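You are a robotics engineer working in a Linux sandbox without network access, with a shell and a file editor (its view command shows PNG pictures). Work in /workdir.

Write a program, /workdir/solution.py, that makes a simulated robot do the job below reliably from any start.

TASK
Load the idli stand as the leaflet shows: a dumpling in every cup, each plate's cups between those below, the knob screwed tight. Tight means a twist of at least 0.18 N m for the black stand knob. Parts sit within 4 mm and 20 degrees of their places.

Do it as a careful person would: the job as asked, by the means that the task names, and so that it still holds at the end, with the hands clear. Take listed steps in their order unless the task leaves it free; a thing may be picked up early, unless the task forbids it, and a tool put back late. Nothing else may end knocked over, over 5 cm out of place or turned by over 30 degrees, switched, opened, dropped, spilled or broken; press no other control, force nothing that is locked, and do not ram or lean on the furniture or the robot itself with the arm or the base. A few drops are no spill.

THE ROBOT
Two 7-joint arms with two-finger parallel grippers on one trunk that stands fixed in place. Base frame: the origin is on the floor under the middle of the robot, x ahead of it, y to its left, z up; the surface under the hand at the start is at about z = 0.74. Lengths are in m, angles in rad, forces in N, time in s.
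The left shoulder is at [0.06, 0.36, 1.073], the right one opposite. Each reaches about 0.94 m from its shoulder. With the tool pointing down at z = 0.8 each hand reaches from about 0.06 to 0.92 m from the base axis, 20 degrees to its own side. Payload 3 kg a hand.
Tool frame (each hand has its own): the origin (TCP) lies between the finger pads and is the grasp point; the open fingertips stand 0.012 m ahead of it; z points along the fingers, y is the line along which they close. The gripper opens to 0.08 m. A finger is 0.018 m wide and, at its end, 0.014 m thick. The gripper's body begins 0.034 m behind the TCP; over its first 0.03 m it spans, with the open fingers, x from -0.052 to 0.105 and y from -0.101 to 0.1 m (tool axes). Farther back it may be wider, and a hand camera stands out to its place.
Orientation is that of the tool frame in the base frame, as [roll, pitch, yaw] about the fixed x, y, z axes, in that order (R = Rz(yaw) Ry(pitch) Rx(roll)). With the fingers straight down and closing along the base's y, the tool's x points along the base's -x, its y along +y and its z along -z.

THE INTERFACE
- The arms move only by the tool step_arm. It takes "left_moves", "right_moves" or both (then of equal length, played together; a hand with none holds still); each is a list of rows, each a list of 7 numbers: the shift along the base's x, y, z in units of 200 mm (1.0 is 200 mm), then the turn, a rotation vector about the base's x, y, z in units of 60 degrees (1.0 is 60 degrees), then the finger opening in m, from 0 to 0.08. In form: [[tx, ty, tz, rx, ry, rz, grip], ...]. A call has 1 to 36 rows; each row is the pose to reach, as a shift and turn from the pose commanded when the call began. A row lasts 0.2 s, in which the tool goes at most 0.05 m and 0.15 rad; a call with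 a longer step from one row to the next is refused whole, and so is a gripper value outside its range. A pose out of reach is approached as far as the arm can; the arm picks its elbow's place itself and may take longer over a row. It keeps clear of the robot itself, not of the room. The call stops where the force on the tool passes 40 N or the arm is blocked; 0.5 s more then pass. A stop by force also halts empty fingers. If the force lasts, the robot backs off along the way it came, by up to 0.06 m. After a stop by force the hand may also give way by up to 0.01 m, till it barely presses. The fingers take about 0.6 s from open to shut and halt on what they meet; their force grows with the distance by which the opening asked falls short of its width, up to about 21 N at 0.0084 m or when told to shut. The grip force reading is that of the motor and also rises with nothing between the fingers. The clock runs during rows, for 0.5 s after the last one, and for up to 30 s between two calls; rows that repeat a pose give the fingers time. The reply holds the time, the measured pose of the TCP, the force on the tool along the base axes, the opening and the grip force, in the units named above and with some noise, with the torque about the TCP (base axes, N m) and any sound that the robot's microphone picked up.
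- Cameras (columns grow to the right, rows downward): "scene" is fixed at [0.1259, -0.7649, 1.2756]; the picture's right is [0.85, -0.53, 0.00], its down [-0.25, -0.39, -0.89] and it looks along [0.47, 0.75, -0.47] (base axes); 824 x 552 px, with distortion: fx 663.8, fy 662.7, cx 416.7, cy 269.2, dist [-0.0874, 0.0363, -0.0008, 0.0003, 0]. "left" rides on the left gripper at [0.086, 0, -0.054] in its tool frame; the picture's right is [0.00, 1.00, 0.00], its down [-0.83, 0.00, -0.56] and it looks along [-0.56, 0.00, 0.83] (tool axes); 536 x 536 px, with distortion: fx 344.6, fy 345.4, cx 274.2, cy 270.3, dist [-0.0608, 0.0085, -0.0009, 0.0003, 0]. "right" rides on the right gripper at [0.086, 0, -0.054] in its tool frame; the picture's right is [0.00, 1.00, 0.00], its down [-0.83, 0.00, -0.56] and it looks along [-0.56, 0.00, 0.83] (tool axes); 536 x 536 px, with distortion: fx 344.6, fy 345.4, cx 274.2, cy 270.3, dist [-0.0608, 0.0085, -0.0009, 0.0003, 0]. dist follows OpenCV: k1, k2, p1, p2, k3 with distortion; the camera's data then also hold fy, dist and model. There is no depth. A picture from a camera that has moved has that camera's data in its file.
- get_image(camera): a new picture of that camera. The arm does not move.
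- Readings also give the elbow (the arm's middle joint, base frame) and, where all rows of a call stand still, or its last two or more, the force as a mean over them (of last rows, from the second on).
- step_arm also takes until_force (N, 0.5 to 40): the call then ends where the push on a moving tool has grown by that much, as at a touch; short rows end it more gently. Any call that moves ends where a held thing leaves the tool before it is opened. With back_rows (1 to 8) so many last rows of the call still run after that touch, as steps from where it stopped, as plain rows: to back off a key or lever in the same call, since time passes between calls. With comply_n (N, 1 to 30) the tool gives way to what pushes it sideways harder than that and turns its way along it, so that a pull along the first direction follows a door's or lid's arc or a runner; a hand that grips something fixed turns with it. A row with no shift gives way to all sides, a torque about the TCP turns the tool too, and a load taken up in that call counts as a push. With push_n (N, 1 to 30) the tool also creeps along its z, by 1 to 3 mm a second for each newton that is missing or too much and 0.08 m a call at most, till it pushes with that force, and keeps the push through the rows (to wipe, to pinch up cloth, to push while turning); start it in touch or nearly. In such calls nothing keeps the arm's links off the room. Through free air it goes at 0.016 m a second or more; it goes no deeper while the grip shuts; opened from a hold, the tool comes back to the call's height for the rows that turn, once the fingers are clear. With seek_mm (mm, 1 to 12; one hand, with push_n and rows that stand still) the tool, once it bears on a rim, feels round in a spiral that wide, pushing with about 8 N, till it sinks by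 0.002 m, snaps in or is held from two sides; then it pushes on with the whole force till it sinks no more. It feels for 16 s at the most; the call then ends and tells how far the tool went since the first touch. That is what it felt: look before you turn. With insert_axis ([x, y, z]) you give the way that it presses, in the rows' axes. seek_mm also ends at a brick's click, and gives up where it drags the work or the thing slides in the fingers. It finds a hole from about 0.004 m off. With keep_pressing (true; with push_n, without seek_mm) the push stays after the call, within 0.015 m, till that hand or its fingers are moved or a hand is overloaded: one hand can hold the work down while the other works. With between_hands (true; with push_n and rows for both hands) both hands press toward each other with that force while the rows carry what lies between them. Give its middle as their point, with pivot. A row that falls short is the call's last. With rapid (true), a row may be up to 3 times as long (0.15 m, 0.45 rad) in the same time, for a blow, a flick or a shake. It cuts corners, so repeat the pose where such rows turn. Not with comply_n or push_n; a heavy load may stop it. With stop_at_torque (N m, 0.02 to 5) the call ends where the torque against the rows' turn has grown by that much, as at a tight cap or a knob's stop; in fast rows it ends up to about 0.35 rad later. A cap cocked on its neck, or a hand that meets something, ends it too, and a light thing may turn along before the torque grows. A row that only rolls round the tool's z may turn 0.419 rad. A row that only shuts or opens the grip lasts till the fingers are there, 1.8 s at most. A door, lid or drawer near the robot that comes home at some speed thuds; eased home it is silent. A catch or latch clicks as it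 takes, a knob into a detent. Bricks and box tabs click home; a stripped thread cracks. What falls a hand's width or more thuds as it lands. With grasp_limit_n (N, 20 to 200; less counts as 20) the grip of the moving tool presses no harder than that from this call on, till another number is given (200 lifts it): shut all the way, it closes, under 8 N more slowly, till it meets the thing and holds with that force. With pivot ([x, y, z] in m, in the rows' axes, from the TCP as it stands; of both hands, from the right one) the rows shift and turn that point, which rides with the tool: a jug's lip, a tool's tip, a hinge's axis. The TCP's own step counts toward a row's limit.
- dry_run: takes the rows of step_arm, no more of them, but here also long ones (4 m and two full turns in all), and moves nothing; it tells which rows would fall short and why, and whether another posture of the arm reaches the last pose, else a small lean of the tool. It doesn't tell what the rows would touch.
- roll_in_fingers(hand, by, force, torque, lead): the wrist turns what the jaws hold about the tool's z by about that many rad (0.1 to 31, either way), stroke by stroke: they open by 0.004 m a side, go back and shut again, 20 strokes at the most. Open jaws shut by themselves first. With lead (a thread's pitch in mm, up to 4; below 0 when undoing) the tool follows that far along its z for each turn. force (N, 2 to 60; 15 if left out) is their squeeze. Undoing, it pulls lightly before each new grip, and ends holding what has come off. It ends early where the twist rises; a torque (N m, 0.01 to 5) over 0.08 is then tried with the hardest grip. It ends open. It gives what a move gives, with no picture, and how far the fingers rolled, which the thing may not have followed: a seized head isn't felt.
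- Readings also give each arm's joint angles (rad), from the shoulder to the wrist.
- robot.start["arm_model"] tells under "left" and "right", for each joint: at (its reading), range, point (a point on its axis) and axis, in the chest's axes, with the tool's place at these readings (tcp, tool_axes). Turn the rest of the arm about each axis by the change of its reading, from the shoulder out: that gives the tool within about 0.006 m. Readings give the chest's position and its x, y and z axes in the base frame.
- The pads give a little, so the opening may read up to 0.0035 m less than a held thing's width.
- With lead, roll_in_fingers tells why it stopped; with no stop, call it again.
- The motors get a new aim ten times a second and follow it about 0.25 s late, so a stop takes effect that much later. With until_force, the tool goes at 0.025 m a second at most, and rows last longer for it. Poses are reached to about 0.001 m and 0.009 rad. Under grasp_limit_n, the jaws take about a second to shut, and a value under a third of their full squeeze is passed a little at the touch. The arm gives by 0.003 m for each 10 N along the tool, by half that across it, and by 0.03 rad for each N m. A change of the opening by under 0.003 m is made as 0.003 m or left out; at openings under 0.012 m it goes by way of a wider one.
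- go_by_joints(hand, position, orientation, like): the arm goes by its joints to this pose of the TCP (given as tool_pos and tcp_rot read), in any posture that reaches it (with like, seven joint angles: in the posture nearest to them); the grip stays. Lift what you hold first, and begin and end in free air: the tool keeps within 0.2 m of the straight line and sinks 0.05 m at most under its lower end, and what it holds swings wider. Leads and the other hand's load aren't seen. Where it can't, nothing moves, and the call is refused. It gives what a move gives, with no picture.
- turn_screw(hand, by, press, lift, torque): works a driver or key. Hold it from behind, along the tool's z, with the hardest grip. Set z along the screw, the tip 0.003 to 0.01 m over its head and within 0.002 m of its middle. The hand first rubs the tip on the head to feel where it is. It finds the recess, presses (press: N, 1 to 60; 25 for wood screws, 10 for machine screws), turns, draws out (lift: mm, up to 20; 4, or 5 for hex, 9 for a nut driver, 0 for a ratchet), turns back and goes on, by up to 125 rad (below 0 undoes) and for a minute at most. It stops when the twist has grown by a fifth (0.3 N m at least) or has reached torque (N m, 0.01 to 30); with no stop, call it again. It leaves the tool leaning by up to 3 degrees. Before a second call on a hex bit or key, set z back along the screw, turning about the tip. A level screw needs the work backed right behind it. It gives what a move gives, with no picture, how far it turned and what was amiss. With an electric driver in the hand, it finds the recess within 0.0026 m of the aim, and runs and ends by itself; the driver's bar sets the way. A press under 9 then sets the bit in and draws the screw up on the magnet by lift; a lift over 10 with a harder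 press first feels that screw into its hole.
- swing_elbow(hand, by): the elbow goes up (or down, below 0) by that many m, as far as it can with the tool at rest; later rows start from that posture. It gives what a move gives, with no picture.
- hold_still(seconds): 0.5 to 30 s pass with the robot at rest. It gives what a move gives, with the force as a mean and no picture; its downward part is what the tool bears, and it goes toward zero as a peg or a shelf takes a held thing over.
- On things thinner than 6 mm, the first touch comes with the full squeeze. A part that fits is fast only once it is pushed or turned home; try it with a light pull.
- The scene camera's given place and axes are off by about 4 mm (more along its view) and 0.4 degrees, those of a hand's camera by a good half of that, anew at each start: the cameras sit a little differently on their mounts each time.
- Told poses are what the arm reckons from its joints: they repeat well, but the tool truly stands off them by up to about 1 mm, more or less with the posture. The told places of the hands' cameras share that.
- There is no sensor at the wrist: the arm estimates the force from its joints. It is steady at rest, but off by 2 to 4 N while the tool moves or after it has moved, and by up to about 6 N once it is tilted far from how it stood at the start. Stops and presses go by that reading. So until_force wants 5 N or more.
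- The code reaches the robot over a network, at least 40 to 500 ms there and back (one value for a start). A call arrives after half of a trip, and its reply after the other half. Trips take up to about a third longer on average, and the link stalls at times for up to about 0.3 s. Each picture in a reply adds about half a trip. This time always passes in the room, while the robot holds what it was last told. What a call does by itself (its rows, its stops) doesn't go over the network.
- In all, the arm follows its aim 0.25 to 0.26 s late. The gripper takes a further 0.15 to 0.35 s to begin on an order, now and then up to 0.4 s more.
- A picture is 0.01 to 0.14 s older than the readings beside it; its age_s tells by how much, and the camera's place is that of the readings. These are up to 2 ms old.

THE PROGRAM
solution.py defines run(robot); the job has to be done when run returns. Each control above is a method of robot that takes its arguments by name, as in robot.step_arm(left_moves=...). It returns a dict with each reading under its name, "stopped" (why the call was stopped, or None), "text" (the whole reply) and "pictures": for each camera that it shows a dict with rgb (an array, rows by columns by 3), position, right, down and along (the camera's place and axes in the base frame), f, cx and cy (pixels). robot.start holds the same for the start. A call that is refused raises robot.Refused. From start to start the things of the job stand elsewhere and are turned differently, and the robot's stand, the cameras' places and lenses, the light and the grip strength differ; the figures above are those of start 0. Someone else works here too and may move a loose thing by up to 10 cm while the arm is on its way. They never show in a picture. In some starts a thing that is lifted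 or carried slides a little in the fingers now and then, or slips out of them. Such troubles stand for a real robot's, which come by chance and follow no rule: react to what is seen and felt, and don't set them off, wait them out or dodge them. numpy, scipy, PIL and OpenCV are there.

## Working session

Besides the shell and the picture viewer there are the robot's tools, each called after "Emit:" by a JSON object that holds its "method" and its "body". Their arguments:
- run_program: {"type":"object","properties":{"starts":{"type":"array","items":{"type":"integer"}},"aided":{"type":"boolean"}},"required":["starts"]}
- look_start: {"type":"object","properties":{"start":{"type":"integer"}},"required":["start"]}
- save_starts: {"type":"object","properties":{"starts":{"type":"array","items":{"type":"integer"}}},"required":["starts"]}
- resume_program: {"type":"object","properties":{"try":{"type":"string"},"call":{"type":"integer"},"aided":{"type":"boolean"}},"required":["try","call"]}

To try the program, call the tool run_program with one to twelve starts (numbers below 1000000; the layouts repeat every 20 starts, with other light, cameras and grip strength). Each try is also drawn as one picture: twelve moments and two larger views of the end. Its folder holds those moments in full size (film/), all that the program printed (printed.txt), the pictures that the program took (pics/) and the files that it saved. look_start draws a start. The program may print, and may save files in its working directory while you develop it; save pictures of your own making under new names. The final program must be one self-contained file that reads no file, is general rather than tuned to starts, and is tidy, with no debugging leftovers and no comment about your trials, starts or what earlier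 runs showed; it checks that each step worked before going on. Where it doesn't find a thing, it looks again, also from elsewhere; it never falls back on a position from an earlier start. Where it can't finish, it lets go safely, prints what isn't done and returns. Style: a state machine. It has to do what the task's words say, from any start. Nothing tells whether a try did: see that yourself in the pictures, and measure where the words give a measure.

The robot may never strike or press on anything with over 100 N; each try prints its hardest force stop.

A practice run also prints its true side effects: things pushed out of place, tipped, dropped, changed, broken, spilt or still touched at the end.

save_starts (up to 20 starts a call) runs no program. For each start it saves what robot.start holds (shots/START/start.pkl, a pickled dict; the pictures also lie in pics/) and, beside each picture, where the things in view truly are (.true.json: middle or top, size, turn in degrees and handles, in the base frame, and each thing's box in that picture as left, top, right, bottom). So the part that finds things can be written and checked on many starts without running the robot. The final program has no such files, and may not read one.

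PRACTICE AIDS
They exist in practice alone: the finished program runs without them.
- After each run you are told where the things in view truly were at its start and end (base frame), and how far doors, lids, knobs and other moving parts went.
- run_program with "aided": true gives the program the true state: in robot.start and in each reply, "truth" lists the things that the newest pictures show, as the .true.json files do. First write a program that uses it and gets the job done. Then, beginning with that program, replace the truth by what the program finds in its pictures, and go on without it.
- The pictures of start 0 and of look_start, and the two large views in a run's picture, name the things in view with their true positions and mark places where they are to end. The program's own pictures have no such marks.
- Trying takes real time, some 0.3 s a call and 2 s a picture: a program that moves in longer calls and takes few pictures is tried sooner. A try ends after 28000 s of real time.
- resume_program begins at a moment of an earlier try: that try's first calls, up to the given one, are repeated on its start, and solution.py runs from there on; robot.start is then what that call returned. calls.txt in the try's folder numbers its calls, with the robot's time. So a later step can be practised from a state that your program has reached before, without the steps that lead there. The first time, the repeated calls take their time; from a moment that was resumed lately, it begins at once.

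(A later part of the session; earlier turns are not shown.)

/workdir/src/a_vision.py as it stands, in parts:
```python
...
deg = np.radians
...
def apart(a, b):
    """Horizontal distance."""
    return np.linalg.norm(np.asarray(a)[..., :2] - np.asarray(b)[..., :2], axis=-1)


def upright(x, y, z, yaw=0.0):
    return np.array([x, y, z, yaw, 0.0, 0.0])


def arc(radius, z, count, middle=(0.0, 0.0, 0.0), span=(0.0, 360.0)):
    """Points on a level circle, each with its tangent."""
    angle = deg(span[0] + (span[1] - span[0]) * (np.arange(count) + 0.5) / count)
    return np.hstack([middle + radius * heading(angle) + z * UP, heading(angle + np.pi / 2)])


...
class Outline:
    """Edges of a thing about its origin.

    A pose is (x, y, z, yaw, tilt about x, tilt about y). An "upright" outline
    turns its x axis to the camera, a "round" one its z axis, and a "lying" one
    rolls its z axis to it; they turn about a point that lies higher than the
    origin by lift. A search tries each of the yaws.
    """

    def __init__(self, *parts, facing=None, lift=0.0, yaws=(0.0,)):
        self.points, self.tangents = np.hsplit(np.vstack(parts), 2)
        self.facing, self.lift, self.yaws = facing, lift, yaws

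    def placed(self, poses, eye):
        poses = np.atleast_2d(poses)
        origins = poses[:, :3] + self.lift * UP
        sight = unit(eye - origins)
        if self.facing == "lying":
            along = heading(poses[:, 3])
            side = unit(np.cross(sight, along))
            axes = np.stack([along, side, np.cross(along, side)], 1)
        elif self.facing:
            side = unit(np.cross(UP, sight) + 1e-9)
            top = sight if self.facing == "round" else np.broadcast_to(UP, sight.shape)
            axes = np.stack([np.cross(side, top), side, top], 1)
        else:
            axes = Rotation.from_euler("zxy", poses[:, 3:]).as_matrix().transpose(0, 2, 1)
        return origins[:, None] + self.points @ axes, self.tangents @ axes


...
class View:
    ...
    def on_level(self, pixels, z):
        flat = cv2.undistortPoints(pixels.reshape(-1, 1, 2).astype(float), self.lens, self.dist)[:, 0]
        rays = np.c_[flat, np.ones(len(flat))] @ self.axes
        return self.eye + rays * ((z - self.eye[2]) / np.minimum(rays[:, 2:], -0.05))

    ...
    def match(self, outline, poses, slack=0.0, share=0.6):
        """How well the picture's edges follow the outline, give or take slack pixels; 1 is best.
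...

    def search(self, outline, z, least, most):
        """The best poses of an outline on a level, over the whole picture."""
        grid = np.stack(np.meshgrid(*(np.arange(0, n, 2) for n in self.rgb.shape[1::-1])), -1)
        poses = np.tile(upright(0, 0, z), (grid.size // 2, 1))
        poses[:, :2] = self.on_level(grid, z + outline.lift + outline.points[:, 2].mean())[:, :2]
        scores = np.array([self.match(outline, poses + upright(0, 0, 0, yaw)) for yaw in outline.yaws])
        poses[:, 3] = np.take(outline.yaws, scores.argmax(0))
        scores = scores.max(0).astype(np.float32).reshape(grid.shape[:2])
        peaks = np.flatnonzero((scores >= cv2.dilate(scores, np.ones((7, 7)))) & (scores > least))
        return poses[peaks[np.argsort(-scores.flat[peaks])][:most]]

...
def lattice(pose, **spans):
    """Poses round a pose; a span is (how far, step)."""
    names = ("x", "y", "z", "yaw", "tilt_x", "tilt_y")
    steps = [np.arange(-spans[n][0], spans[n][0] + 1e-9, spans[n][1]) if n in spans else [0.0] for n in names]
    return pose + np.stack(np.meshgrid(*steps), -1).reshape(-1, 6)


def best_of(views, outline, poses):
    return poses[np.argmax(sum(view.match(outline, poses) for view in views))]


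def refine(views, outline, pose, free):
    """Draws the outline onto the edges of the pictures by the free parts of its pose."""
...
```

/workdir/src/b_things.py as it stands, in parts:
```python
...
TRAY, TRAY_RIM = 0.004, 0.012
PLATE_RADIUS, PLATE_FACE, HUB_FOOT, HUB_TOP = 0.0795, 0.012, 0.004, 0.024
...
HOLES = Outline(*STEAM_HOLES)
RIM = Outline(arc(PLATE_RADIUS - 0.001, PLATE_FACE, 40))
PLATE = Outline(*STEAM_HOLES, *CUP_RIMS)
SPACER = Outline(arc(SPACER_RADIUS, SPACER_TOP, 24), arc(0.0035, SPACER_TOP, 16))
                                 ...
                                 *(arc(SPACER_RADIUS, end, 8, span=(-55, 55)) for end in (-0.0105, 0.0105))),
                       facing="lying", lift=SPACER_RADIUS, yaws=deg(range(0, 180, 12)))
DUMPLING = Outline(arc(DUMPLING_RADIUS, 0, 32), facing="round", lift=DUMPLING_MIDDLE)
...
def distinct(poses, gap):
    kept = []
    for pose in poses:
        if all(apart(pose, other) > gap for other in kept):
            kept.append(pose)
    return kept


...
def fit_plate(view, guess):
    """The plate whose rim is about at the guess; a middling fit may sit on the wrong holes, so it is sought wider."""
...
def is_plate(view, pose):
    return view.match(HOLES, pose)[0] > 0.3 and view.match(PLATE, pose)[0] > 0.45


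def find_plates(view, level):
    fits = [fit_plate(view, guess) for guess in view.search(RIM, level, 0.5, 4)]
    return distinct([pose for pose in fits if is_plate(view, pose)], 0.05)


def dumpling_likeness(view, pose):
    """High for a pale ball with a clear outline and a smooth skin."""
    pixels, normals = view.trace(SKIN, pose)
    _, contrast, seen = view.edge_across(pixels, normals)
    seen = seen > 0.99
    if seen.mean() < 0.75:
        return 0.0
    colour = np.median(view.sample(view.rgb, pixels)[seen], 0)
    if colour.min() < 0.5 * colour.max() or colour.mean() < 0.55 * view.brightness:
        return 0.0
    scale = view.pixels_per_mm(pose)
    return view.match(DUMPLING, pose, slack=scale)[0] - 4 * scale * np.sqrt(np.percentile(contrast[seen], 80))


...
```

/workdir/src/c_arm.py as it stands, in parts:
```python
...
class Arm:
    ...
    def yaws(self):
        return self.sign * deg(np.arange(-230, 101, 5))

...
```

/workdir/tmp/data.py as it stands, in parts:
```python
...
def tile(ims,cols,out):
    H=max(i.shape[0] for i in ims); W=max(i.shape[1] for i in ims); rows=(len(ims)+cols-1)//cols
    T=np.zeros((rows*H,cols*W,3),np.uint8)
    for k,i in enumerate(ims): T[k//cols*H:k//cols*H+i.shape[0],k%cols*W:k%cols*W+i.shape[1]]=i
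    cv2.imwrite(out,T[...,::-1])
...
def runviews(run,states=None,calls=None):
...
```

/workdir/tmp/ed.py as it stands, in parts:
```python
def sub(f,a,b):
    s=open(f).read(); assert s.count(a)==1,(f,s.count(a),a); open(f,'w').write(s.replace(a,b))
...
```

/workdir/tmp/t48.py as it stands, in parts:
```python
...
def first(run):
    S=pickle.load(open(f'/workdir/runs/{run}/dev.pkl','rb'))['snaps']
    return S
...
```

```bash
cd /workdir && sed -n 320,630p src/e_job.py; cat src/dev.py; cat tmp/mkresume.py; cat tmp/t40.py; cat tmp/ed.py
```

```text
        view = self.look_from(at_height(load.grasp, load.grasp[2] + HOVER))
        scene.note(view, arm.table)
        seen = scene.nearest(kind, load.source, 0.008)
        self.log("approach", kind.name, arm.side, load.source[:4], np.degrees(load.grasp[3:]), np.degrees(load.end_yaw), None if seen is None else (seen - load.source)[:4] * 1e3)
        if seen is None and len(scene.loose[kind]) >= count:
            return self.approach
        if seen is None or (seen is load.source and not kind.is_there(view, seen)):
            scene.forget(kind, load.source)
            self.failed_grasps.append(load.grasp)
            raise Trouble(f"the {kind.name} is not where it was")
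        if kind is TOPPLED:
            load.grasp[3] += wrap(seen[3] - load.grasp[3], np.pi)
        load.source, load.grasp = seen, hand_pose(seen[:3] + kind.grip_height * UP, *load.grasp[3:])
        if scene.clearance(arm, load.grasp, kind.opening, scene.obstacles(skip=seen)) < 0.001:
            return self.approach
        self.load = load
        return self.grip

    def reach(self, pose, kind):
        """Lowers the open fingers round a part on the rod, unless the stand is seen to have moved."""
        arm, before = self.arm, self.scene.stand
        arm.opening = kind.opening
        self.sight_stand(self.look_from(at_height(pose, arm.table + TRAVEL)))
        self.log("reach", self.scene.stand is not before, (self.scene.stand - before)[:2] * 1e3)
        if apart(self.scene.stand, before) > 0.006:
            raise Trouble("the stand has moved")
        if not arm.feel_down(pose):
            raise Trouble(f"the fingers met something on the way down to the {kind.name}")

    def close_on(self, kind):
        arm = self.arm
        arm.close_firmly()
        self.log("grip", kind.name, arm.gap, arm.opening, arm.squeeze, arm.pos * 1e3)
        if not kind.width - 0.0045 < arm.gap < kind.width + 0.002:
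            raise Trouble(f"the fingers did not close on the {kind.name}")

    def grip(self):
        """Takes the part and lifts it; a dumpling that sits too tight is tried again, wider and from another side."""
        load, arm, kind = self.load, self.arm, self.load.kind
        arm.move(at_height(load.grasp, load.grasp[2] + 0.028))
        if kind is DUMPLINGS:
            if not arm.wedge_onto(load.grasp, self.dumpling_grip, 9 if self.failures_at(load.source) else 8):
                self.log("wedge refused", self.dumpling_grip)
                self.failed_grasps.append(load.grasp)
                self.dumpling_grip = min(self.dumpling_grip + 0.0004, WIDEST_GRIP)
                self.let_go()
                return self.approach
        elif arm.feel_down(load.grasp):
            self.close_on(kind)
        else:
            raise Trouble(f"the fingers met something on the way down to the {kind.name}")
        self.log("grip" if kind is DUMPLINGS else "down", kind.name, arm.gap, arm.opening, arm.squeeze, arm.lift, (arm.pos - load.grasp[:3]) * 1e3)
        load.local = (load.source[:3] - arm.pos) @ arm.axes * (1, 0, 1)
        self.scene.forget(kind, load.source)
        arm.rise()
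        return self.delivery()

    def delivery(self):
        """The state that deals with the held part."""
        return {DUMPLINGS: self.fill_cup, TOPPLED: self.stand_up}.get(self.load.kind, self.sight)

    def stand_up(self):
        """Tips a toppled spacer nearly upright on a free spot, where it falls onto its end."""
        arm, scene = self.arm, self.scene
        balls, source = scene.obstacles(), self.load.source
        spots = sorted(scene.free_spots(source), key=lambda spot: apart(spot, source))[:12]
        poses = [hand_pose(spot[:3] + 0.0175 * UP, yaw, deg(-25)) for spot in spots for yaw in arm.yaws()[::3]]
        costs = [arm.strain(pose, at_height(pose, arm.table + TRAVEL))
                 + crowding(scene.clearance(arm, pose, TOPPLED.opening, balls)) for pose in poses]
        if not np.isfinite(min(costs, default=np.inf)):
            raise Trouble("there is no room to stand the spacer up")
        pose = poses[np.argmin(costs)]
        self.log("standup", pose[:3], np.degrees(pose[3:]), min(costs))
        arm.travel(at_height(pose, pose[2] + 0.02))
        arm.feel_down(pose)
        self.log("down", (arm.pos - pose[:3]) * 1e3, arm.lift, arm.gap)
        self.let_go()
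        return self.survey

    def fill_cup(self):
        """Takes the dumpling down to just above the floor of a free cup."""
        load, arm, scene = self.load, self.arm, self.scene
        index, pose = self.cup_plan(np.flatnonzero(np.logical_not(scene.filled)), load.grasp[4])
        view = self.look_from(at_height(pose, arm.table + TRAVEL))
        if not self.shows_dumpling(view):
            self.dumpling_grip = NARROWEST_GRIP
            raise Trouble("the dumpling is not in the fingers")
        view.hide(view.rim_of(DUMPLING, load.pose()))
        before = scene.cup(index)
        if self.sight_stand(view) is None:
            raise Trouble("the top plate is not seen")
        self.log("cup", index, 0, np.degrees(pose[3:]), (scene.cup(index) - before)[:3] * 1e3)
        if apart(scene.cup(index), before) > 0.004:
            return self.fill_cup
        pose[:2] = (scene.cup(index)[:3] - attitude(*pose[3:]) @ load.local)[:2]
        arm.move(at_height(pose, arm.pose[2]), at_height(pose, pose[2] + 0.02))
        if not arm.feel_down(pose) and arm.pos[2] > pose[2] + 0.008:
            raise Trouble("the hand met something over the cup")
        self.centre_over(index)
        scene.filled[index] = True
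        return self.release

    def centre_over(self, index):
        """Brings the held dumpling over the very middle of a cup, going by a picture of both from close by."""
        load, arm, scene = self.load, self.arm, self.scene
        view, along = arm.look(), heading(arm.pose[3])
        foot = load.local + np.clip(dumpling_offset(view, load.pose()) @ along, -0.003, 0.003) * along @ arm.axes
        view.hide(view.rim_of(DUMPLING, load.pose()))
        if scene.refit_top(view):
            self.log("centre", (foot - load.local) * 1e3, (scene.cup(index)[:3] - arm.point(foot))[:2] * 1e3)
            for _ in range(3):
                if apart(arm.point(foot), scene.cup(index)) > 0.0007:
                    arm.move(at_height(arm.steer(foot, scene.cup(index)[:3]), arm.pose[2]))

    def straighten(self):
        """Takes a dumpling that lies off the middle of its cup by its top, and sets it right."""
        arm, (index, offset) = self.arm, self.askew
        pose = self.cup_plan([index], DUMPLINGS.leans[0])[1]
        grasp = pose + np.r_[offset, 0, 0]
        self.failed_grasps.append(grasp)
        arm.opening = DUMPLINGS.opening
        arm.travel(at_height(grasp, grasp[2] + 0.024))
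        arm.wedge_onto(grasp, NARROWEST_GRIP, 6)
        self.log("straighten", index, offset * 1e3, np.degrees(pose[3:]))
        height = arm.pose[2] + 0.003
        arm.move(at_height(grasp, height), at_height(pose, height))
        self.let_go()
        self.placed = DUMPLINGS
        return self.inspect

    def sight(self):
        """Looks at the rod past the held part."""
        load, scene = self.load, self.scene
        view = self.look_from(self.rod_route(load.end_yaw, load.grasp[4])[0])
        if load.kind is not KNOBS:
            self.sight_load(view)
        if load.kind is PLATES:
            view.hide(load.pose()[:3] + arc(PLATE_RADIUS + 0.002, PLATE_FACE, 48)[:, :3])
        before = scene.stand
        plate_seen = scene.plates > 0 and self.sight_stand(view) is not None
        if apart(scene.stand, before) > 0.01:
            return self.sight
        rod = self.sight_rod(view, 0.002 if plate_seen else 0.005)
        self.log("rod", plate_seen, (scene.stand - before)[:2] * 1e3, (rod - scene.stand)[:2] * 1e3, view.match(TIP, rod), view.match(SHAFT, rod))
        if not (plate_seen or scene.glimpses_top(view) or max(view.match(TIP, rod), view.match(SHAFT, rod)) > 0.48):
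            raise Trouble("the rod is not seen")
        if load.kind is PLATES:
            load.end_yaw += wrap(scene.next_yaw() - load.pose()[3], CUP_TURN)
        scene.stand = rod
        return self.screw_on if load.kind is KNOBS else self.thread

    def poke(self, mouth, aim):
        """Lowers a bore's mouth onto a point; tells how far it sank below that."""
        arm = self.arm
        for height in (0.007, 0.003):
            arm.move(arm.steer(mouth, aim + height * UP))
        arm.feel_down(arm.steer(mouth, aim - 0.01 * UP))
        self.log("poke", (arm.point(mouth) - aim) * 1e3, arm.reply[arm.side + "_contact_force"])
        return aim[2] - arm.point(mouth)[2]

    def find_rod(self, mouth, depth):
        """Feels for the rod's tip with a bore, until that sinks by depth or clearly deeper than beside the rod."""
        load, arm = self.load, self.arm
        tip = self.scene.stand[:3] + ROD_TOP * UP
        arm.move(hand_pose(np.r_[tip[:2], arm.point(mouth)[2]], load.end_yaw, load.grasp[4], mouth))
        aims, felt = [tip, *(tip + 0.002 * heading(deg(np.arange(0, 360, 60))))], []
        for _ in range(len(aims)):
            aim = aims.pop(0)
            sunk = self.poke(mouth, aim)
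            if sunk > depth or any(sunk > other + 0.003 for other, _ in felt):
                return
            aims = [place for other, place in felt if other > sunk + 0.003][-1:] + aims
            felt.append((sunk, aim))
            arm.move(at_height(arm.pose, arm.pose[2] + 0.006))
        raise Trouble(f"the {load.kind.name} does not go onto the rod")

    def thread(self):
        """Slips a plate or spacer over the rod and takes it down as far as the hand can go."""
        load, arm, scene = self.load, self.arm, self.scene
        lean = load.grasp[4]
        self.find_rod(load.local + (HUB_FOOT if load.kind is PLATES else 0.0) * attitude(0, lean)[2], 0.006)
        seat = scene.seat(scene.plates) if load.kind is PLATES else scene.cap()[2]
        lowest = scene.stand[2] + ROD_TOP - (0.093 if lean > deg(20) else 0.03)
        pose = at_height(arm.pose, max(arm.pose[2] + seat + 0.0015 - load.pose()[2], lowest))
        arm.feel_down(pose)
        self.log("down", (arm.pos - pose[:3]) * 1e3, arm.reply["stopped"], arm.reply[arm.side + "_contact_force"])
        if load.kind is PLATES:
            scene.due_yaw, scene.top_yaw = scene.next_yaw(), load.pose()[3]
            scene.plates, scene.filled = scene.plates + 1, [False] * 3
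        else:
            scene.caps += 1
        return self.release

    def let_go(self):
        """Opens the fingers, if they are closed, and takes the hand straight up."""
        arm = self.arm
        arm.loosen()
        self.load = None
        arm.rise()
        arm.opening = 0.08

    def release(self):
        self.placed = self.load.kind
        self.let_go()
        return self.inspect

    def turn_plate(self):
        """Turns the top plate by its hub until its cups lie between those below."""
        arm, scene = self.arm, self.scene
        plate, turn = scene.top_plate(), (0, 0, 0, scene.stagger_error(), 0)
        poses = [hand_pose(plate[:3] + PLATES.grip_height * UP, yaw, PLATES.leans[0]) for yaw in arm.yaws()]
        start = min(poses, key=lambda pose: arm.strain(pose, pose - turn, at_height(pose, arm.table + TRAVEL)))
        self.reach(start, PLATES)
        self.close_on(PLATES)
        self.sight_stand(arm.look())
        self.log("turn", np.degrees(turn[3]), np.degrees(scene.stagger_error()))
        arm.move(arm.pose - (0, 0, 0, scene.stagger_error(), 0))
        self.let_go()
        self.placed = PLATES
        return self.inspect

    def screw_on(self):
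        """Sets the knob on the rod and spins it down to the top plate."""
        self.find_rod(self.load.local, 0.0015)
        self.load, self.scene.caps = None, PLATE_COUNT
        self.arm.run_down(self.scene.cap()[2] + 0.0315)
        self.log("rolled", self.arm.pos * 1e3, self.arm.reply["stopped"])
        return self.inspect

    def grip_knob(self):
        """Closes on the knob on the rod; gives the moment felt in a turn with the fingers still open."""
        arm, point = self.arm, self.scene.cap()[:3] + 0.029 * UP
        poses = [hand_pose(point, yaw, 0.0) for yaw in arm.yaws()]
        start = min(poses, key=lambda pose: arm.strain(pose, pose - (0, 0, 0, TWIST_STEPS * TWIST_STEP, 0)))
        self.reach(start, KNOBS)
        idle = [arm.twist() for _ in range(TWIST_STEPS)]
        self.log("idle", arm.side, np.degrees(start[3]), np.mean(idle), np.std(idle), np.array(idle))
        arm.move(start)
        self.close_on(KNOBS)
        return np.mean(idle)

    def tighten(self):
        """Turns the knob tight, pressing down so that the stand does not turn along."""
        arm, twists = self.arm, []
        idle = self.grip_knob()
        push, lowest = TWIST_PUSH * min(arm.squeeze, 24), arm.pos[2] - 0.0045
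        arm.play([arm.pose] * 10, push_n=push)
        while not is_tight(twists) and len(twists) < TWIST_STEPS and arm.pos[2] > lowest:
            twists.append(arm.twist(push_n=push) - idle)
            self.log("twist", twists[-1], np.mean(twists[-8:]), arm.pos[2] * 1e3, arm.lift, arm.gap)
        arm.move(at_height(arm.pose, arm.pose[2] + GIVE * push))
        arm.loosen()
        arm.aim = arm.pos, arm.axes
        self.log("eased", arm.pos[2] * 1e3, arm.lift)
        self.knob_tight = is_tight(twists)
        if self.knob_tight:
            return self.inspect
        if np.mean(twists[-12:]) < 0.08:
            arm.run_down(self.scene.cap()[2] + 0.0315)
        raise Trouble("the knob is not tight yet")

    def put_back(self):
        """Sets the held part down where it came from."""
        arm, grasp = self.arm, self.load.grasp
        arm.travel(at_height(grasp, grasp[2] + HOVER))
        arm.feel_down(grasp)
        self.let_go()
        return self.survey

    def holds(self):
        """Whether a part is in the fingers."""
        load, arm = self.load, self.arm
        if load is None or load.local is None:
            return False
        arm.set_fingers(arm.opening, 2)
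        return self.shows_dumpling(arm.look()) if load.kind is DUMPLINGS else arm.gap > load.kind.width / 2

    def recover(self):
        """Gets clear, then tries again with a held part or else looks over the table anew."""
        load, arm = self.load, self.arm
        if load:
            self.failed_grasps.append(load.grasp)
        if self.holds():
            self.use(arm)
            load.tries += 1
            return self.put_back if load.tries > 2 else self.delivery()
        self.let_go()
        return self.calibrate if self.uncalibrated else self.survey

    def finish(self):
        """Tells what is not done, sets down what is held and takes the hands away."""
        scene = self.scene
        if self.wanted() or not self.knob_tight:
            dumplings, spacers = 3 * max(scene.plates - 1, 0) + sum(scene.filled), min(scene.caps, PLATE_COUNT - 1)
            print(f"Not done: the stand holds {scene.plates} of {PLATE_COUNT} plates, {dumplings} of "
                  f"{3 * PLATE_COUNT} dumplings and {spacers} of {PLATE_COUNT - 1} spacers; "
                  f"the knob is {'tight' if self.knob_tight else 'not tight'}.")
        if self.holds():
            self.put_back()
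        self.let_go()
        self.arm.park()


def run(robot):
    Job(robot).run()


import pickle, time, traceback, base64, zlib
LOG=[]; VIEWS=[]; CALLS=[0]; STATE=['']; SNAPS={}
def fmt(x):
    if isinstance(x,np.ndarray): return '['+' '.join(f'{v:.3g}' if abs(v)>=0.01 else '0' for v in x.ravel())+']'
    if isinstance(x,(float,np.floating)): return f'{x:.4g}'
    return str(x)
def _log(self,*a): LOG.append(f'{CALLS[0]:4d} '+' '.join(fmt(x) for x in a))
Job.log=_log
def dev_top(self,view,plate):
    s=self.scene; p=fit_plate(view,s.top_plate()); B=[settle([view],DUMPLING,s.cup(i),0.004) for i in range(3)]
    hub=lattice(s.top_plate()+upright(0,0,HUB_TOP),x=(0.001,0.0005),y=(0.001,0.0005))
    return 'dz',(p[2]-s.top_plate()[2])*1e3,'yaw',np.degrees(s.top_yaw),'at',s.stand[:2]*1e3,view.match(PLATE,p),np.array([dumpling_likeness(view,b) for b in B]),'off',np.array([np.linalg.norm(s.offsets_in_cups(view,plate).get(i,0))*1e3 for i in range(3)]),'collar',view.match(COLLAR,hub).max(),'knob',view.match(KNOB,lattice(s.cap(),x=(0.002,0.001),y=(0.002,0.001),z=(0.006,0.001)),slack=1).max(),''.join('01'[int(x)] for x in s.top_load())
Job.dev_top=dev_top
class Spy:
    def __init__(s,robot): s.r=robot; s.start=robot.start; s.Refused=robot.Refused
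    def __getattr__(s,n):
        def call(**k):
            r=getattr(s.r,n)(**k); CALLS[0]+=1
            t=r.get('text','')
            if r.get('stopped') or 'heard' in t or 'out of reach' in t or n=='go_by_joints': LOG.append(f"{CALLS[0]:4d}   ! {STATE[0]} {n} {r.get('stopped')} {[l for l in t.splitlines() if 'heard' in l or 'out of reach' in l]} {[(r[h+'_contact_force'],r[h+'_finger_gap'],r[h+'_gripper_force'],r[h+'_tool_pos'][2]) for h in ('left','right') if h+'_moves' in k]}".replace("the commanded pose now lies on the row's line, as far along as the tool got",'').replace('the force on the tool ',''))
            return r
        return call
_look=Arm.look
def look(self):
    v=_look(self)
    VIEWS.append(dict(call=CALLS[0],state=STATE[0],side=self.side,pic={k:x for k,x in v.picture.items() if k!='rgb'},pos=self.pos,rot=self.axes,gap=self.gap,mount=self.mount,table=self.table,scene=snap(JOB[0])))
    return v
Arm.look=look
JOB=[None]
def snap(j):
    s=dict(j.scene.__dict__); s['loose']={k.name:list(v) for k,v in s['loose'].items()}; s['tray_spots']=np.unique(s['tray_spots'].round(3),axis=0).astype(np.float32); s['filled']=list(s['filled'])
    l=None if j.load is None else {**j.load.__dict__,'kind':j.load.kind.name,'arm':j.load.arm.side}
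    return pickle.loads(pickle.dumps(dict(scene=s,load=l,arm=j.arm.side,placed=j.placed and j.placed.name,arms=[dict(mount=a.mount,table=a.table,opening=a.opening,gripping=a.gripping,shoulder=a.shoulder,aim=a.aim) for a in j.arms])))
def traced(name):
    f=getattr(Job,name)
    def g(self):
        if name in('approach',): LOG.append(f'{CALLS[0]:4d} q {self.arm.side} {fmt(self.arm.joints)}')
        STATE[0]=name; SNAPS[CALLS[0],name]=snap(self)
        try: return f(self)
        except Trouble as t: LOG.append(f'{CALLS[0]:4d} TROUBLE {name}: {t}'); raise
        except Exception: LOG.append('TROUBLE '+traceback.format_exc()); raise
    g.__name__=name; setattr(Job,name,g)
def restore(robot,blob,calls):
    d=pickle.loads(zlib.decompress(base64.b64decode(blob))); K={k.name:k for k in KINDS}
    robot.start.setdefault('chest position',[0,0,1.073]); robot.start.setdefault('arm_model',{s:{'point':[[0.06,y,0]]} for s,y in(('left',.36),('right',-.36))})
    j=Job(robot); A={a.side:a for a in j.arms}
    for a,x in zip(j.arms,d['arms']): a.__dict__.update(x)
    j.scene.__dict__.update({{'spacers':'caps'}.get(k,k):v for k,v in d['scene'].items()}); j.scene.loose={k:d['scene']['loose'].get(k.name,[]) for k in KINDS}
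    j.arm=A[d['arm']]; j.placed=K.get(d['placed']); j.uncalibrated=[]
    if d['load']:
        l=d['load']; j.load=Load(K[l['kind']],A[l['arm']],l['source'],l['grasp'],l['end_yaw']); j.load.__dict__.update({k:v for k,v in l.items() if k not in('kind','arm')})
    CALLS[0]=calls
    return j
RESUME=None
def run(robot):
    import inspect
    src={n for n,f in vars(Job).items() if inspect.isfunction(f) and f.__code__.co_argcount==1 and n not in('log','run','wanted','overviews','delivery','stand_views','let_go','holds','grip_knob','failures_at','__init__','next_task') and not n.startswith('is_')}
    for n in src: traced(n)
    spy=Spy(robot); t0=time.process_time()
    try:
        if RESUME:
            JOB[0]=j=restore(spy,RESUME[0],RESUME[1]); j.start=getattr(j,RESUME[2])
            if RESUME[2]=='exp': j.run=j.exp
        else: JOB[0]=j=Job(spy)
        j.run()
    except Exception: LOG.append(traceback.format_exc()); print(traceback.format_exc()[-600:])
    open('log.txt','w').write('\n'.join(LOG)+f'\ncpu {time.process_time()-t0:.0f}\n'); pickle.dump(dict(views=VIEWS,snaps=SNAPS),open('dev.pkl','wb'))
"""mkresume.py RUN CALL STATE [start_state]: writes tmp/resume.py"""
import sys,glob,pickle,zlib,base64
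run=glob.glob(f'/workdir/runs/{int(sys.argv[1]):03d}_*')[0] if sys.argv[1].isdigit() else '/workdir/runs/'+sys.argv[1]
S=pickle.load(open(run+'/dev.pkl','rb'))['snaps']; key=(int(sys.argv[2]),sys.argv[3])
open('/workdir/tmp/resume.py','w').write(f"\nRESUME=({base64.b64encode(zlib.compress(pickle.dumps(S[key])))!r},{key[0]},{sys.argv[-1]!r})\n")
from data import *
from e_job import *
import types
def job_from(run,key):
    D=pickle.load(open(f'/workdir/runs/{run}/dev.pkl','rb')); d=D['snaps'][key]
    st=pickle.load(open('/workdir/shots/0/start.pkl','rb'))
    robot=types.SimpleNamespace(start=st,Refused=RuntimeError)
    j=Job(robot); K={k.name:k for k in KINDS}; A={a.side:a for a in j.arms}
    for a,x in zip(j.arms,d['arms']): a.__dict__.update(x); a.pos,a.axes=a.aim
    j.scene.__dict__.update(d['scene']); j.scene.loose={k:d['scene']['loose'].get(k.name,[]) for k in KINDS}
    j.arm=A[d['arm']]; j.placed=K.get(d['placed']); j.uncalibrated=[]
    if d['load']:
        l=d['load']; j.load=Load(K[l['kind']],A[l['arm']],l['source'],l['grasp'],l['end_yaw']); j.load.__dict__.update({k:v for k,v in l.items() if k not in('kind','arm')})
    Job.log=lambda s,*a:print(*a)
    return j
def show(arm,p): 
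    w,f,s,t,r=arm.posture(p); b=np.arccos(f@attitude(*p[3:])[:,2]); print(arm.side,np.round(p[:3],3),np.degrees(p[3:]).round(1),'stretch %.3f twist %.2f bend %.2f roll %.2f'%(s,t,b,r),'strain',round(arm.strain(p),2))
if __name__=='__main__':
    j=job_from('028_start6',(598,'fill_cup')); show(j.arm,j.arm.pose); c,i,p=j.cup_plan(j.arm); show(j.arm,at_height(p,j.arm.table+TRAVEL))
    j2=job_from('028_start6',(599,'recover')); show(j2.arm,j2.arm.pose)
    print()
    j=job_from('028_start6',(708,'sight')); show(j.arm,j.arm.pose); show(j.arm,j.rod_route(j.load.end_yaw,j.load.grasp[4])[0])
    D=pickle.load(open(f'/workdir/runs/028_start6/dev.pkl','rb')); print([k for k in D['snaps'] if k[0]>705])
    j2=job_from('028_start6',(709,'finish')); show(j2.arm,j2.arm.pose)
    print()
    j=job_from('028_start4',(634,'inspect')); show(j.arm,j.arm.pose); scene,arm=j.scene,j.arm
    yaws = [yaw for yaw in arm.yaws() if abs(wrap(yaw - scene.top_yaw, CUP_TURN)) > deg(48)]
    point = np.r_[scene.stand[:2], scene.seat(max(scene.plates - 1, 0)) + PLATE_FACE]
    show(arm,arm.peer(point, 0.29, deg(8), yaws))
    j2=job_from('028_start4',(635,'recover')); show(j2.arm,j2.arm.pose)
def sub(f,a,b):
    s=open(f).read(); assert s.count(a)==1,(f,s.count(a),a); open(f,'w').write(s.replace(a,b))
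def between(f,a,b,new):
    s=open(f).read(); i=s.index(a); j=s.index(b,i); open(f,'w').write(s[:i]+new+s[j:])
A,B,C,D,E,DEV=['/workdir/src/'+n+'.py' for n in('a_vision','b_things','c_arm','d_scene','e_job','dev')]
```

```bash
cd /workdir && ls runs/055_start50 runs/055_start50/film && sed -n 1,200p runs/055_start50/log.txt | awk '$1>=160 && $1<=215' | cut -c1-220; cat tmp/data.py
```

```text
runs/055_start50:
calls.txt
dev.pkl
film
film.png
log.txt
pics
printed.txt
solution.py

runs/055_start50/film:
00_0s.png
01_57s.png
02_112s.png
03_183s.png
04_296s.png
05_469s.png
06_726s.png
07_899s.png
08_1108s.png
09_1374s.png
10_1702s.png
11_2001s.png
 163 poke [-0.174 -0.0969 -9.96] [-0.9, -1.2, -1.1]
 164 down [-0.66 -0.525 -0.148] None [-1.9, 1.6, 0.5]
 169 inspect spacer dz -0.257 yaw -0.1263 at [588 22.4] [0.843] [0.81 0.892 0.627] off [1.61 1.27 1.69] collar 0.7959 knob -0.01809 1111
 169 q left [0.051 0.333 0.527 1.94 -0.293 1.04 -0.494]
 172 approach plate left [0.477 0.383 0.744 0] [0 38] 60.25 [0.03 -1.28 1.5 -0.953]
 176 grip plate 0.0185 0 20.8 [477 381 775]
 176 down plate 0.0185 0 20.8 -2.5 [-0.0202 -0.527 0.217]
 178   ! sight step_arm stopped in row 6 (left hand): the held thing left the tool; the commanded pose is now the measured one [] [([-0.9, 3.5, -2.3], 0.0, 16.5, 0.9674)]
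 178 TROUBLE sight: the left arm stopped: stopped in row 6 (left hand): the held thing left the tool; the commanded pose is now the measured one
 198 survey {'plate': 2, 'spacer': 3, 'dumpling': 6, 'knob': 1, 'toppled spacer': 0} [0.588 0.0223 0.739] 0.7515
 200 inspect None dz -0.7606 yaw -0.03489 at [587 23.4] [0.825] [0.793 0.8 0.903] off [0.822 1.27 0.713] collar 0.71 knob 0.2169 1111
 200 q right [0.384 0.358 0.257 1.86 -0.143 1.07 -0.171]
 203 approach plate right [0.644 -0.339 0.742 0.785] [-75 38] -59.99 [0.121 2.69 3.51 0.369]
 207 grip plate 0.0178 0 20.8 [644 -336 774]
 207 down plate 0.0178 0 20.8 2.2 [0.099 0.261 -0.252]
 210 load plate [0.651 -0.271 -0.229] [-7.08 -0.521 -0.539] [0.633]
 210 rod False [0 0] [-1 0.222] [0.273] [0.708]
 214 poke [0.192 -0.253 -10.3] [1.3, 0.4, -1.4]
 215 down [-0.181 0.575 0.468] None [-0.8, -0.7, 0.9]
import sys,pickle,json,glob,numpy as np,cv2
sys.path.insert(0,'/workdir/src')
from scipy.spatial.transform import Rotation
def run11(s):
    return pickle.load(open(f'/workdir/runs/011_start{s}/data.pkl','rb'))
def shots(s):
    st=pickle.load(open(f'/workdir/shots/{s}/start.pkl','rb')); T={}
    for f in glob.glob(f'/workdir/shots/{s}/**/*.true.json',recursive=True):
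        J=json.load(open(f)); J=J if isinstance(J,list) else J.get('things',J)
        for t in J: T[(t['name'],tuple(t['centre']))]=t
    return [dict(tag='start',side=h,pic=st['pictures'][h],pos=np.array(st[h+'_tool_pos']),rot=Rotation.from_euler('xyz',st[h+'_tcp_rot']).as_matrix(),truth=list(T.values())) for h in('left','right')]
def old(f,side=None):
    d=pickle.load(open(f'/workdir/runs/{f}.pkl','rb')); L=d['last']
    side=side or min(('left','right'),key=lambda h:np.linalg.norm(np.array(L[h+'_tool_pos'])-d['pic']['position']))
    return dict(tag=f,side=side,pic=d['pic'],pos=np.array(L[side+'_tool_pos']),rot=Rotation.from_euler('xyz',L[side+'_tcp_rot']).as_matrix(),gap=L[side+'_finger_gap'],truth=d.get('truth'))
def tile(ims,cols,out):
    H=max(i.shape[0] for i in ims); W=max(i.shape[1] for i in ims); rows=(len(ims)+cols-1)//cols
    T=np.zeros((rows*H,cols*W,3),np.uint8)
    for k,i in enumerate(ims): T[k//cols*H:k//cols*H+i.shape[0],k%cols*W:k%cols*W+i.shape[1]]=i
    cv2.imwrite(out,T[...,::-1])
def views11(s,tags=None):
    from a_vision import View
    M=pickle.load(open('/workdir/tmp/mounts.pkl','rb')); out=[]
    for d in run11(s):
        if tags and d['tag'] not in tags: continue
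        v=View(d['pic'],d['pos'],d['rot'],0.08,M[s,d['side']][0]); v.d=d; v.table=M[s,d['side']][1]; out.append(v)
    return out
def truth11(s):
    T={}
    for d in run11(s)[5:]:
        for t in d['truth']: T[t['name'],tuple(t['centre'])]=t
    return list(T.values())
def runviews(run,states=None,calls=None):
    from a_vision import View
    run=glob.glob(f'/workdir/runs/{run}')[0] if '_' in str(run) else glob.glob(f'/workdir/runs/{int(run):03d}_*')[0]
    D=pickle.load(open(run+'/dev.pkl','rb')); fs=sorted(f for f in glob.glob(run+'/pics/*_left.png')+glob.glob(run+'/pics/*_right.png') if not f.split('/')[-1].startswith('000'))
    fs.sort(key=lambda f:int(f.split('/')[-1].split('_')[0])); fs=fs[len(fs)-len(D['views']):] if not glob.glob(run+'/tr.pkl') else _pair(fs,D['views'])
    for d,f in zip(D['views'],fs):
        if (states and d['state'] not in states) or (calls and d['call'] not in calls): continue
        pic=dict(d['pic'],rgb=cv2.imread(f)[...,::-1].copy())
        v=View(pic,d['pos'],d['rot'],d['gap'],d['mount']); v.d=d; v.table=d['table']; v.run=run; v.file=f; yield v
def scene_of(v):
    from d_scene import Scene,KINDS
    s=Scene(); s.__dict__.update(v.d['scene']['scene']); s.loose={k:list(s.loose.get(k.name,[])) for k in KINDS}; return s
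def draw(im,v,O,p,c=(255,0,0)):
    for u in v.trace(O,p)[0][0]: cv2.circle(im,(int(round(u[0])),int(round(u[1]))),0,c,-1)
def _pair(fs,views):
    out=[];i=0; P=[json.load(open(f[:-3]+'json'))['position'] for f in fs]
    for d in views:
        while np.linalg.norm(np.array(P[i])-d['pic']['position'])>3e-4: i+=1
        out.append(fs[i]); i+=1
    return out
```

```bash
cd /workdir/tmp && cat > t60.py <<'E'
from t40 import *
V=list(runviews('055_start50',states=['survey']))
print([(v.d['call'],v.d['side']) for v in V][:40])
V=[v for v in V if v.d['call']>178 and v.d['side']=='left'][:4]
tile([v.picture['rgb'] for v in V],2,'o.png')
E
python t60.py
```

```text
[(30, 'right'), (32, 'right'), (34, 'right'), (36, 'right'), (39, 'left'), (41, 'left'), (43, 'left'), (45, 'left'), (183, 'left'), (185, 'left'), (187, 'left'), (189, 'left'), (192, 'right'), (194, 'right'), (196, 'right'), (198, 'right'), (307, 'left'), (309, 'left'), (311, 'left'), (313, 'left'), (316, 'right'), (318, 'right'), (320, 'right'), (322, 'right'), (330, 'left'), (332, 'left'), (334, 'left'), (336, 'left'), (339, 'right'), (341, 'right'), (343, 'right'), (345, 'right'), (372, 'left'), (374, 'left'), (376, 'left'), (378, 'left'), (382, 'right'), (384, 'right'), (386, 'right'), (388, 'right')]
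```

View /workdir/tmp/o.png

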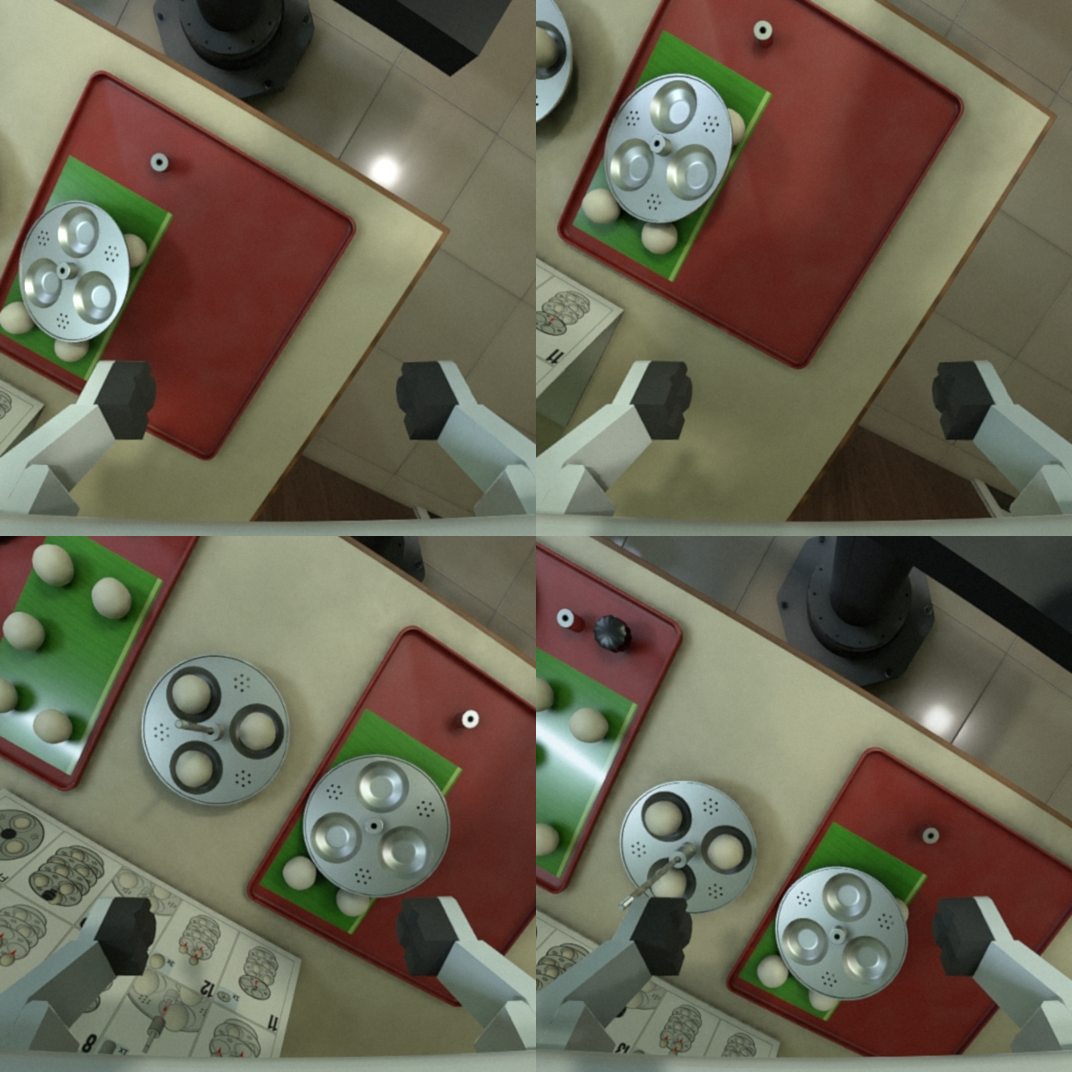

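```bash
cp -r /workdir/src /tmp/src_before_056; cd /workdir/tmp && cat > t61.py <<'E'
from t40 import *
import time
PROPS=[(0,0.015,1),(0,0.03,1),(10,0.009,8),(20,0.018,12),(30,0.031,16)]
ST=[np.array([0,0,h,0,deg(t)*np.cos(a),deg(t)*np.sin(a)]) for t,h,n in PROPS for a in np.arange(n)*2*np.pi/n]
def search(view,z,step=4):
    grid = np.stack(np.meshgrid(*(np.arange(0, n, step) for n in view.rgb.shape[1::-1])), -1)
    out=[]
    for s in ST:
        poses = np.tile(upright(0, 0, z)+s, (grid.size // 2, 1))
        poses[:, :2] = view.on_level(grid, z + s[2]+PLATE_FACE)[:, :2]
        sc=view.match(RIM,poses); k=sc.argsort()[::-1][:3]
        out+=[(sc[i],poses[i]) for i in k]
    return sorted(out,key=lambda o:-o[0])
def fit(view,g):
    p=best_of([view],RIM,lattice(g,x=(0.004,0.002),y=(0.004,0.002),z=(0.008,0.004),tilt_x=(deg(6),deg(3)),tilt_y=(deg(6),deg(3))))
    p=refine([view],RIM,p,[0,1,2,4,5])
    p=fit_plate(view,p)
    return refine([view],PLATE,p,list(range(6)))
if __name__=='__main__':
  V=[v for v in runviews('055_start50',states=['survey']) if v.d['call']>178 and v.d['side']=='left'][:4]
  for v in V:
    t=time.time(); v.search(RIM,v.table+TRAY,0.5,4); t1=time.time(); R=search(v,v.table+TRAY); t2=time.time()
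    print(v.d['call'],'time',t1-t,t2-t1)
    R=[r for r in R if apart(r[1],(0.588,0.217))<0.04][:6]
    for s,g in R:
        t=time.time();p=fit(v,g); print('  %.2f'%s,(g[:3]*1e3).round(),np.degrees(g[4:]).round(),'->',(p[:3]*1e3).round(1),np.degrees(p[3:]).round(1),v.match(RIM,p).round(2),v.match(PLATE,p).round(2),v.match(HOLES,p).round(2),round(time.time()-t,1))
E
python t61.py
```

```text
183 time 0.5004253387451172 4.444578170776367
  0.85 [587. 227. 762.] [20.  0.] -> [591.3 223.  758.1] [-40.7  18.7  -2.7] [0.9] [0.79] [0.72] 0.1
  0.83 [590. 223. 762.] [20.  0.] -> [591.3 223.  758.1] [-40.7  18.7  -2.7] [0.9] [0.79] [0.72] 0.1
  0.73 [594. 219. 753.] [10.  0.] -> [591.3 223.  758.1] [-40.7  18.7  -2.8] [0.9] [0.79] [0.72] 0.1
  0.72 [591. 229. 762.] [20.  0.] -> [591.3 223.  758.1] [-40.7  18.7  -2.7] [0.9] [0.79] [0.72] 0.1
  0.71 [591. 223. 753.] [10.  0.] -> [591.3 223.  758. ] [-40.7  18.6  -2.7] [0.89] [0.79] [0.71] 0.1
  0.71 [587. 227. 762.] [ 17. -10.] -> [591.3 223.  758.1] [-40.7  18.7  -2.7] [0.9] [0.79] [0.72] 0.1
185 time 0.47046327590942383 4.2048020362854
  0.93 [588. 225. 762.] [20.  0.] -> [590.1 223.  758.9] [-40.5  18.6  -2.9] [0.86] [0.82] [0.77] 0.1
  0.84 [590. 221. 762.] [20.  0.] -> [590.1 223.  758.9] [-40.5  18.6  -2.9] [0.86] [0.82] [0.77] 0.1
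  0.78 [594. 223. 762.] [ 17. -10.] -> [590.1 223.  758.9] [-40.5  18.6  -2.9] [0.86] [0.82] [0.77] 0.2
  0.77 [591. 226. 762.] [20.  0.] -> [590.1 223.  758.9] [-40.5  18.6  -2.9] [0.86] [0.82] [0.77] 0.1
  0.75 [590. 217. 753.] [10.  0.] -> [590.1 223.  758.9] [-40.5  18.6  -2.9] [0.86] [0.82] [0.77] 0.1
  0.75 [586. 228. 762.] [ 17. -10.] -> [590.1 223.  758.9] [-40.5  18.6  -2.9] [0.86] [0.82] [0.77] 0.1
187 time 0.5011334419250488 4.849162578582764
  0.94 [590. 226. 762.] [20.  0.] -> [590.1 227.  758.4] [-40.6  18.4  -2.8] [0.9] [0.81] [0.8] 0.2
  0.90 [590. 226. 762.] [ 17. -10.] -> [590.1 227.  758.4] [-40.6  18.4  -2.8] [0.9] [0.81] [0.8] 0.2
  0.88 [590. 226. 762.] [ 10. -17.] -> [590.1 227.  758.4] [-40.6  18.2  -2.8] [0.9] [0.81] [0.8] 0.2
  0.88 [591. 230. 753.] [ 7. -7.] -> [590.5 225.5 757. ] [-40.9   8.6  -4. ] [0.88] [0.65] [0.51] 0.5
  0.87 [590. 226. 762.] [17. 10.] -> [590.1 226.9 758.4] [-40.5  18.1  -2.6] [0.9] [0.81] [0.8] 0.2
  0.87 [593. 222. 762.] [17. 10.] -> [590.1 226.9 758.4] [-40.5  18.1  -2.6] [0.9] [0.81] [0.8] 0.2
189 time 0.5267174243927002 5.039053916931152
  0.92 [592. 225. 762.] [20.  0.] -> [592.  225.9 758.7] [-40.8  18.2  -2.9] [0.93] [0.78] [0.75] 0.2
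  0.88 [588. 222. 762.] [20.  0.] -> [592.  225.9 758.7] [-40.8  18.2  -2.9] [0.93] [0.78] [0.75] 0.2
  0.82 [590. 229. 762.] [20.  0.] -> [592.  225.9 758.7] [-40.8  18.2  -2.9] [0.93] [0.78] [0.75] 0.2
  0.81 [597. 228. 753.] [ 7. -7.] -> [592.  225.9 758.7] [-40.8  18.2  -2.9] [0.93] [0.78] [0.75] 0.2
  0.80 [592. 225. 762.] [ 17. -10.] -> [592.  225.9 758.7] [-40.8  18.2  -2.9] [0.93] [0.78] [0.75] 0.2
  0.79 [582. 217. 775.] [30.  0.] -> [592.  225.9 758.7] [-40.8  18.1  -3. ] [0.93] [0.78] [0.75] 0.2
```

```bash
cd /workdir && cat > tmp/e56.py <<'EOF'
import sys; sys.path.insert(0,'/workdir/tmp')
from ed import *
# vision
sub(A,'''def arc(radius''','''def tilt(pose):
    """The turn that takes a thing from upright to the way it leans."""
    return Rotation.from_euler("xy", pose[4:])


def arc(radius''')
sub(A,'origin by lift. A search tries each of the yaws.','origin by lift. A search tries each of the turns (yaw and tilts).')
sub(A,'lift=0.0, yaws=(0.0,)):','lift=0.0, turns=((0.0, 0.0, 0.0),)):')
sub(A,'self.facing, self.lift, self.yaws = facing, lift, yaws','self.facing, self.lift, self.turns = facing, lift, np.array(turns)')
sub(A,'def search(self, outline, z, least, most):','def search(self, outline, z, least, most, step=2):')
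sub(A,'np.arange(0, n, 2) for n','np.arange(0, n, step) for n')
sub(A,'''poses + upright(0, 0, 0, yaw)) for yaw in outline.yaws])
        poses[:, 3] = np.take(outline.yaws, scores.argmax(0))''','''poses + (0, 0, 0, *turn)) for turn in outline.turns])
        poses[:, 3:] = outline.turns[scores.argmax(0)]''')
# things
sub(B,'''RIM = Outline(arc(PLATE_RADIUS - 0.001, PLATE_FACE, 40))
''','''RIM_EDGE = arc(PLATE_RADIUS - 0.001, PLATE_FACE, 40)
RIM = Outline(RIM_EDGE)
PROPPED_RIMS = {height: Outline(RIM_EDGE, turns=np.roll(arc(deg(slope), 0, count)[:, :3], 1, axis=1))
                for height, slope, count in ((0.009, 10, 8), (0.018, 20, 12), (0.031, 30, 16), (0.028, 4, 3))}
''')
sub(B,'yaws=deg(range(0, 180, 12)))','turns=[(deg(yaw), 0, 0) for yaw in range(0, 180, 12)])')
sub(B,'''def dumpling_likeness(''','''def is_propped(pose):
    """Whether a plate lies aslant on something."""
    return bool(pose[4:].any())


def fit_tilt(view, pose):
    for _ in range(3):
        pose = refine([view], PLATE, pose, [0, 1, 2, 3, 4, 5])
    return pose


def with_tilt(view, pose):
    """A plate that was fitted as level, or its tilted pose where that fits clearly better."""
    tilted = fit_tilt(view, pose)
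    gain = view.match(PLATE, tilted)[0] - view.match(PLATE, pose)[0]
    return tilted if gain > 0.06 and tilt(tilted).magnitude() > deg(5) else pose


def find_propped_plates(view, level, known):
    """Plates that lie on other things, the best fit first."""
    guesses = [rim for height, outline in PROPPED_RIMS.items() for rim in view.search(outline, level + height, 0.5, 5, 3)]
    spans = dict(x=(0.004, 0.002), y=(0.004, 0.002), z=(0.008, 0.004), tilt_x=(deg(6), deg(3)), tilt_y=(deg(6), deg(3)))
    rims = [refine([view], RIM, best_of([view], RIM, lattice(guess, **spans)), [0, 1, 2, 4, 5]) for guess in guesses]
    fits = [fit_tilt(view, fit_plate(view, rim)) for rim in known + rims]
    return sorted((fit for fit in fits if is_plate(view, fit)), key=lambda fit: -view.match(PLATE, fit)[0])


def dumpling_likeness(''')
EOF
python tmp/e56.py && cd tmp && cat > t62.py <<'E'
from t40 import *
import time
V=[v for v in runviews('055_start50',states=['survey']) if v.d['call']>178][:8]
for v in V:
    t=time.time(); R=distinct(find_propped_plates(v,v.table+TRAY,[]),0.05); print(v.d['call'],round(time.time()-t,1))
    for p in R: print('   ',(p[:3]*1e3).round(1),np.degrees(p[3:]).round(1),v.match(PLATE,p).round(2),v.match(HOLES,p).round(2))
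    for p in find_plates(v,v.table+TRAY): q=with_tilt(v,p); print('  L',(p[:3]*1e3).round(1),v.match(PLATE,p).round(2),np.degrees(q[4:]).round(1))
E
python t62.py
```

```text
183 12.7
    [591.3 223.  758.1] [-40.7  18.7  -2.7] [0.79] [0.72]
185 11.6
    [590.1 223.  758.9] [-40.5  18.6  -2.9] [0.82] [0.77]
187 13.6
    [587.8  22.2 755.6] [-0.  -0.1 -0.2] [0.88] [0.79]
    [590.1 227.  758.4] [-40.5  18.1  -2.7] [0.81] [0.8]
  L [587.8  22.3 755.7] [0.88] [0. 0.]
189 12.2
    [589.7  21.2 756.1] [-0.1 -0.1  0.1] [0.83] [0.74]
    [592.1 225.9 758.7] [-40.8  18.1  -3. ] [0.78] [0.75]
  L [589.7  21.2 756.1] [0.83] [0. 0.]
192 13.1
    [ 469.4 -335.1  742.4] [15.   0.1  0.3] [0.8] [0.79]
    [ 645.1 -335.2  742.5] [45.   0.1 -0.1] [0.74] [0.72]
  L [ 645.  -335.3  742.7] [0.74] [0. 0.]
  L [ 469.5 -335.1  742.3] [0.8] [0. 0.]
194 14.1
    [ 468.4 -334.9  742.2] [15.   0.1 -0. ] [0.86] [0.82]
    [ 644.2 -335.   742.4] [45.  -0.  -0.1] [0.79] [0.79]
  L [ 468.4 -334.9  742.3] [0.86] [0. 0.]
  L [ 644.1 -335.   742.4] [0.79] [0. 0.]
196 14.1
    [ 644.1 -338.8  741.6] [45. -0. -0.] [0.87] [0.77]
    [587.2  24.  756.3] [-0.1  0.1  0.1] [0.85] [0.79]
    [ 468.3 -338.3  742.1] [15.   0.1 -0. ] [0.82] [0.79]
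  L [ 468.2 -338.4  741.9] [0.82] [0. 0.]
  L [ 644.1 -338.8  741.6] [0.87] [0. 0.]
  L [587.2  24.  756.4] [0.85] [0. 0.]
198 12.6
    [ 469.6 -338.2  742.4] [15.  -0.1  0. ] [0.87] [0.79]
    [588.3  24.4 756.5] [-0.   0.1 -0.1] [0.84] [0.74]
  L [ 469.5 -338.1  742.5] [0.87] [0. 0.]
  L [588.2  24.4 756.5] [0.84] [0. 0.]
```

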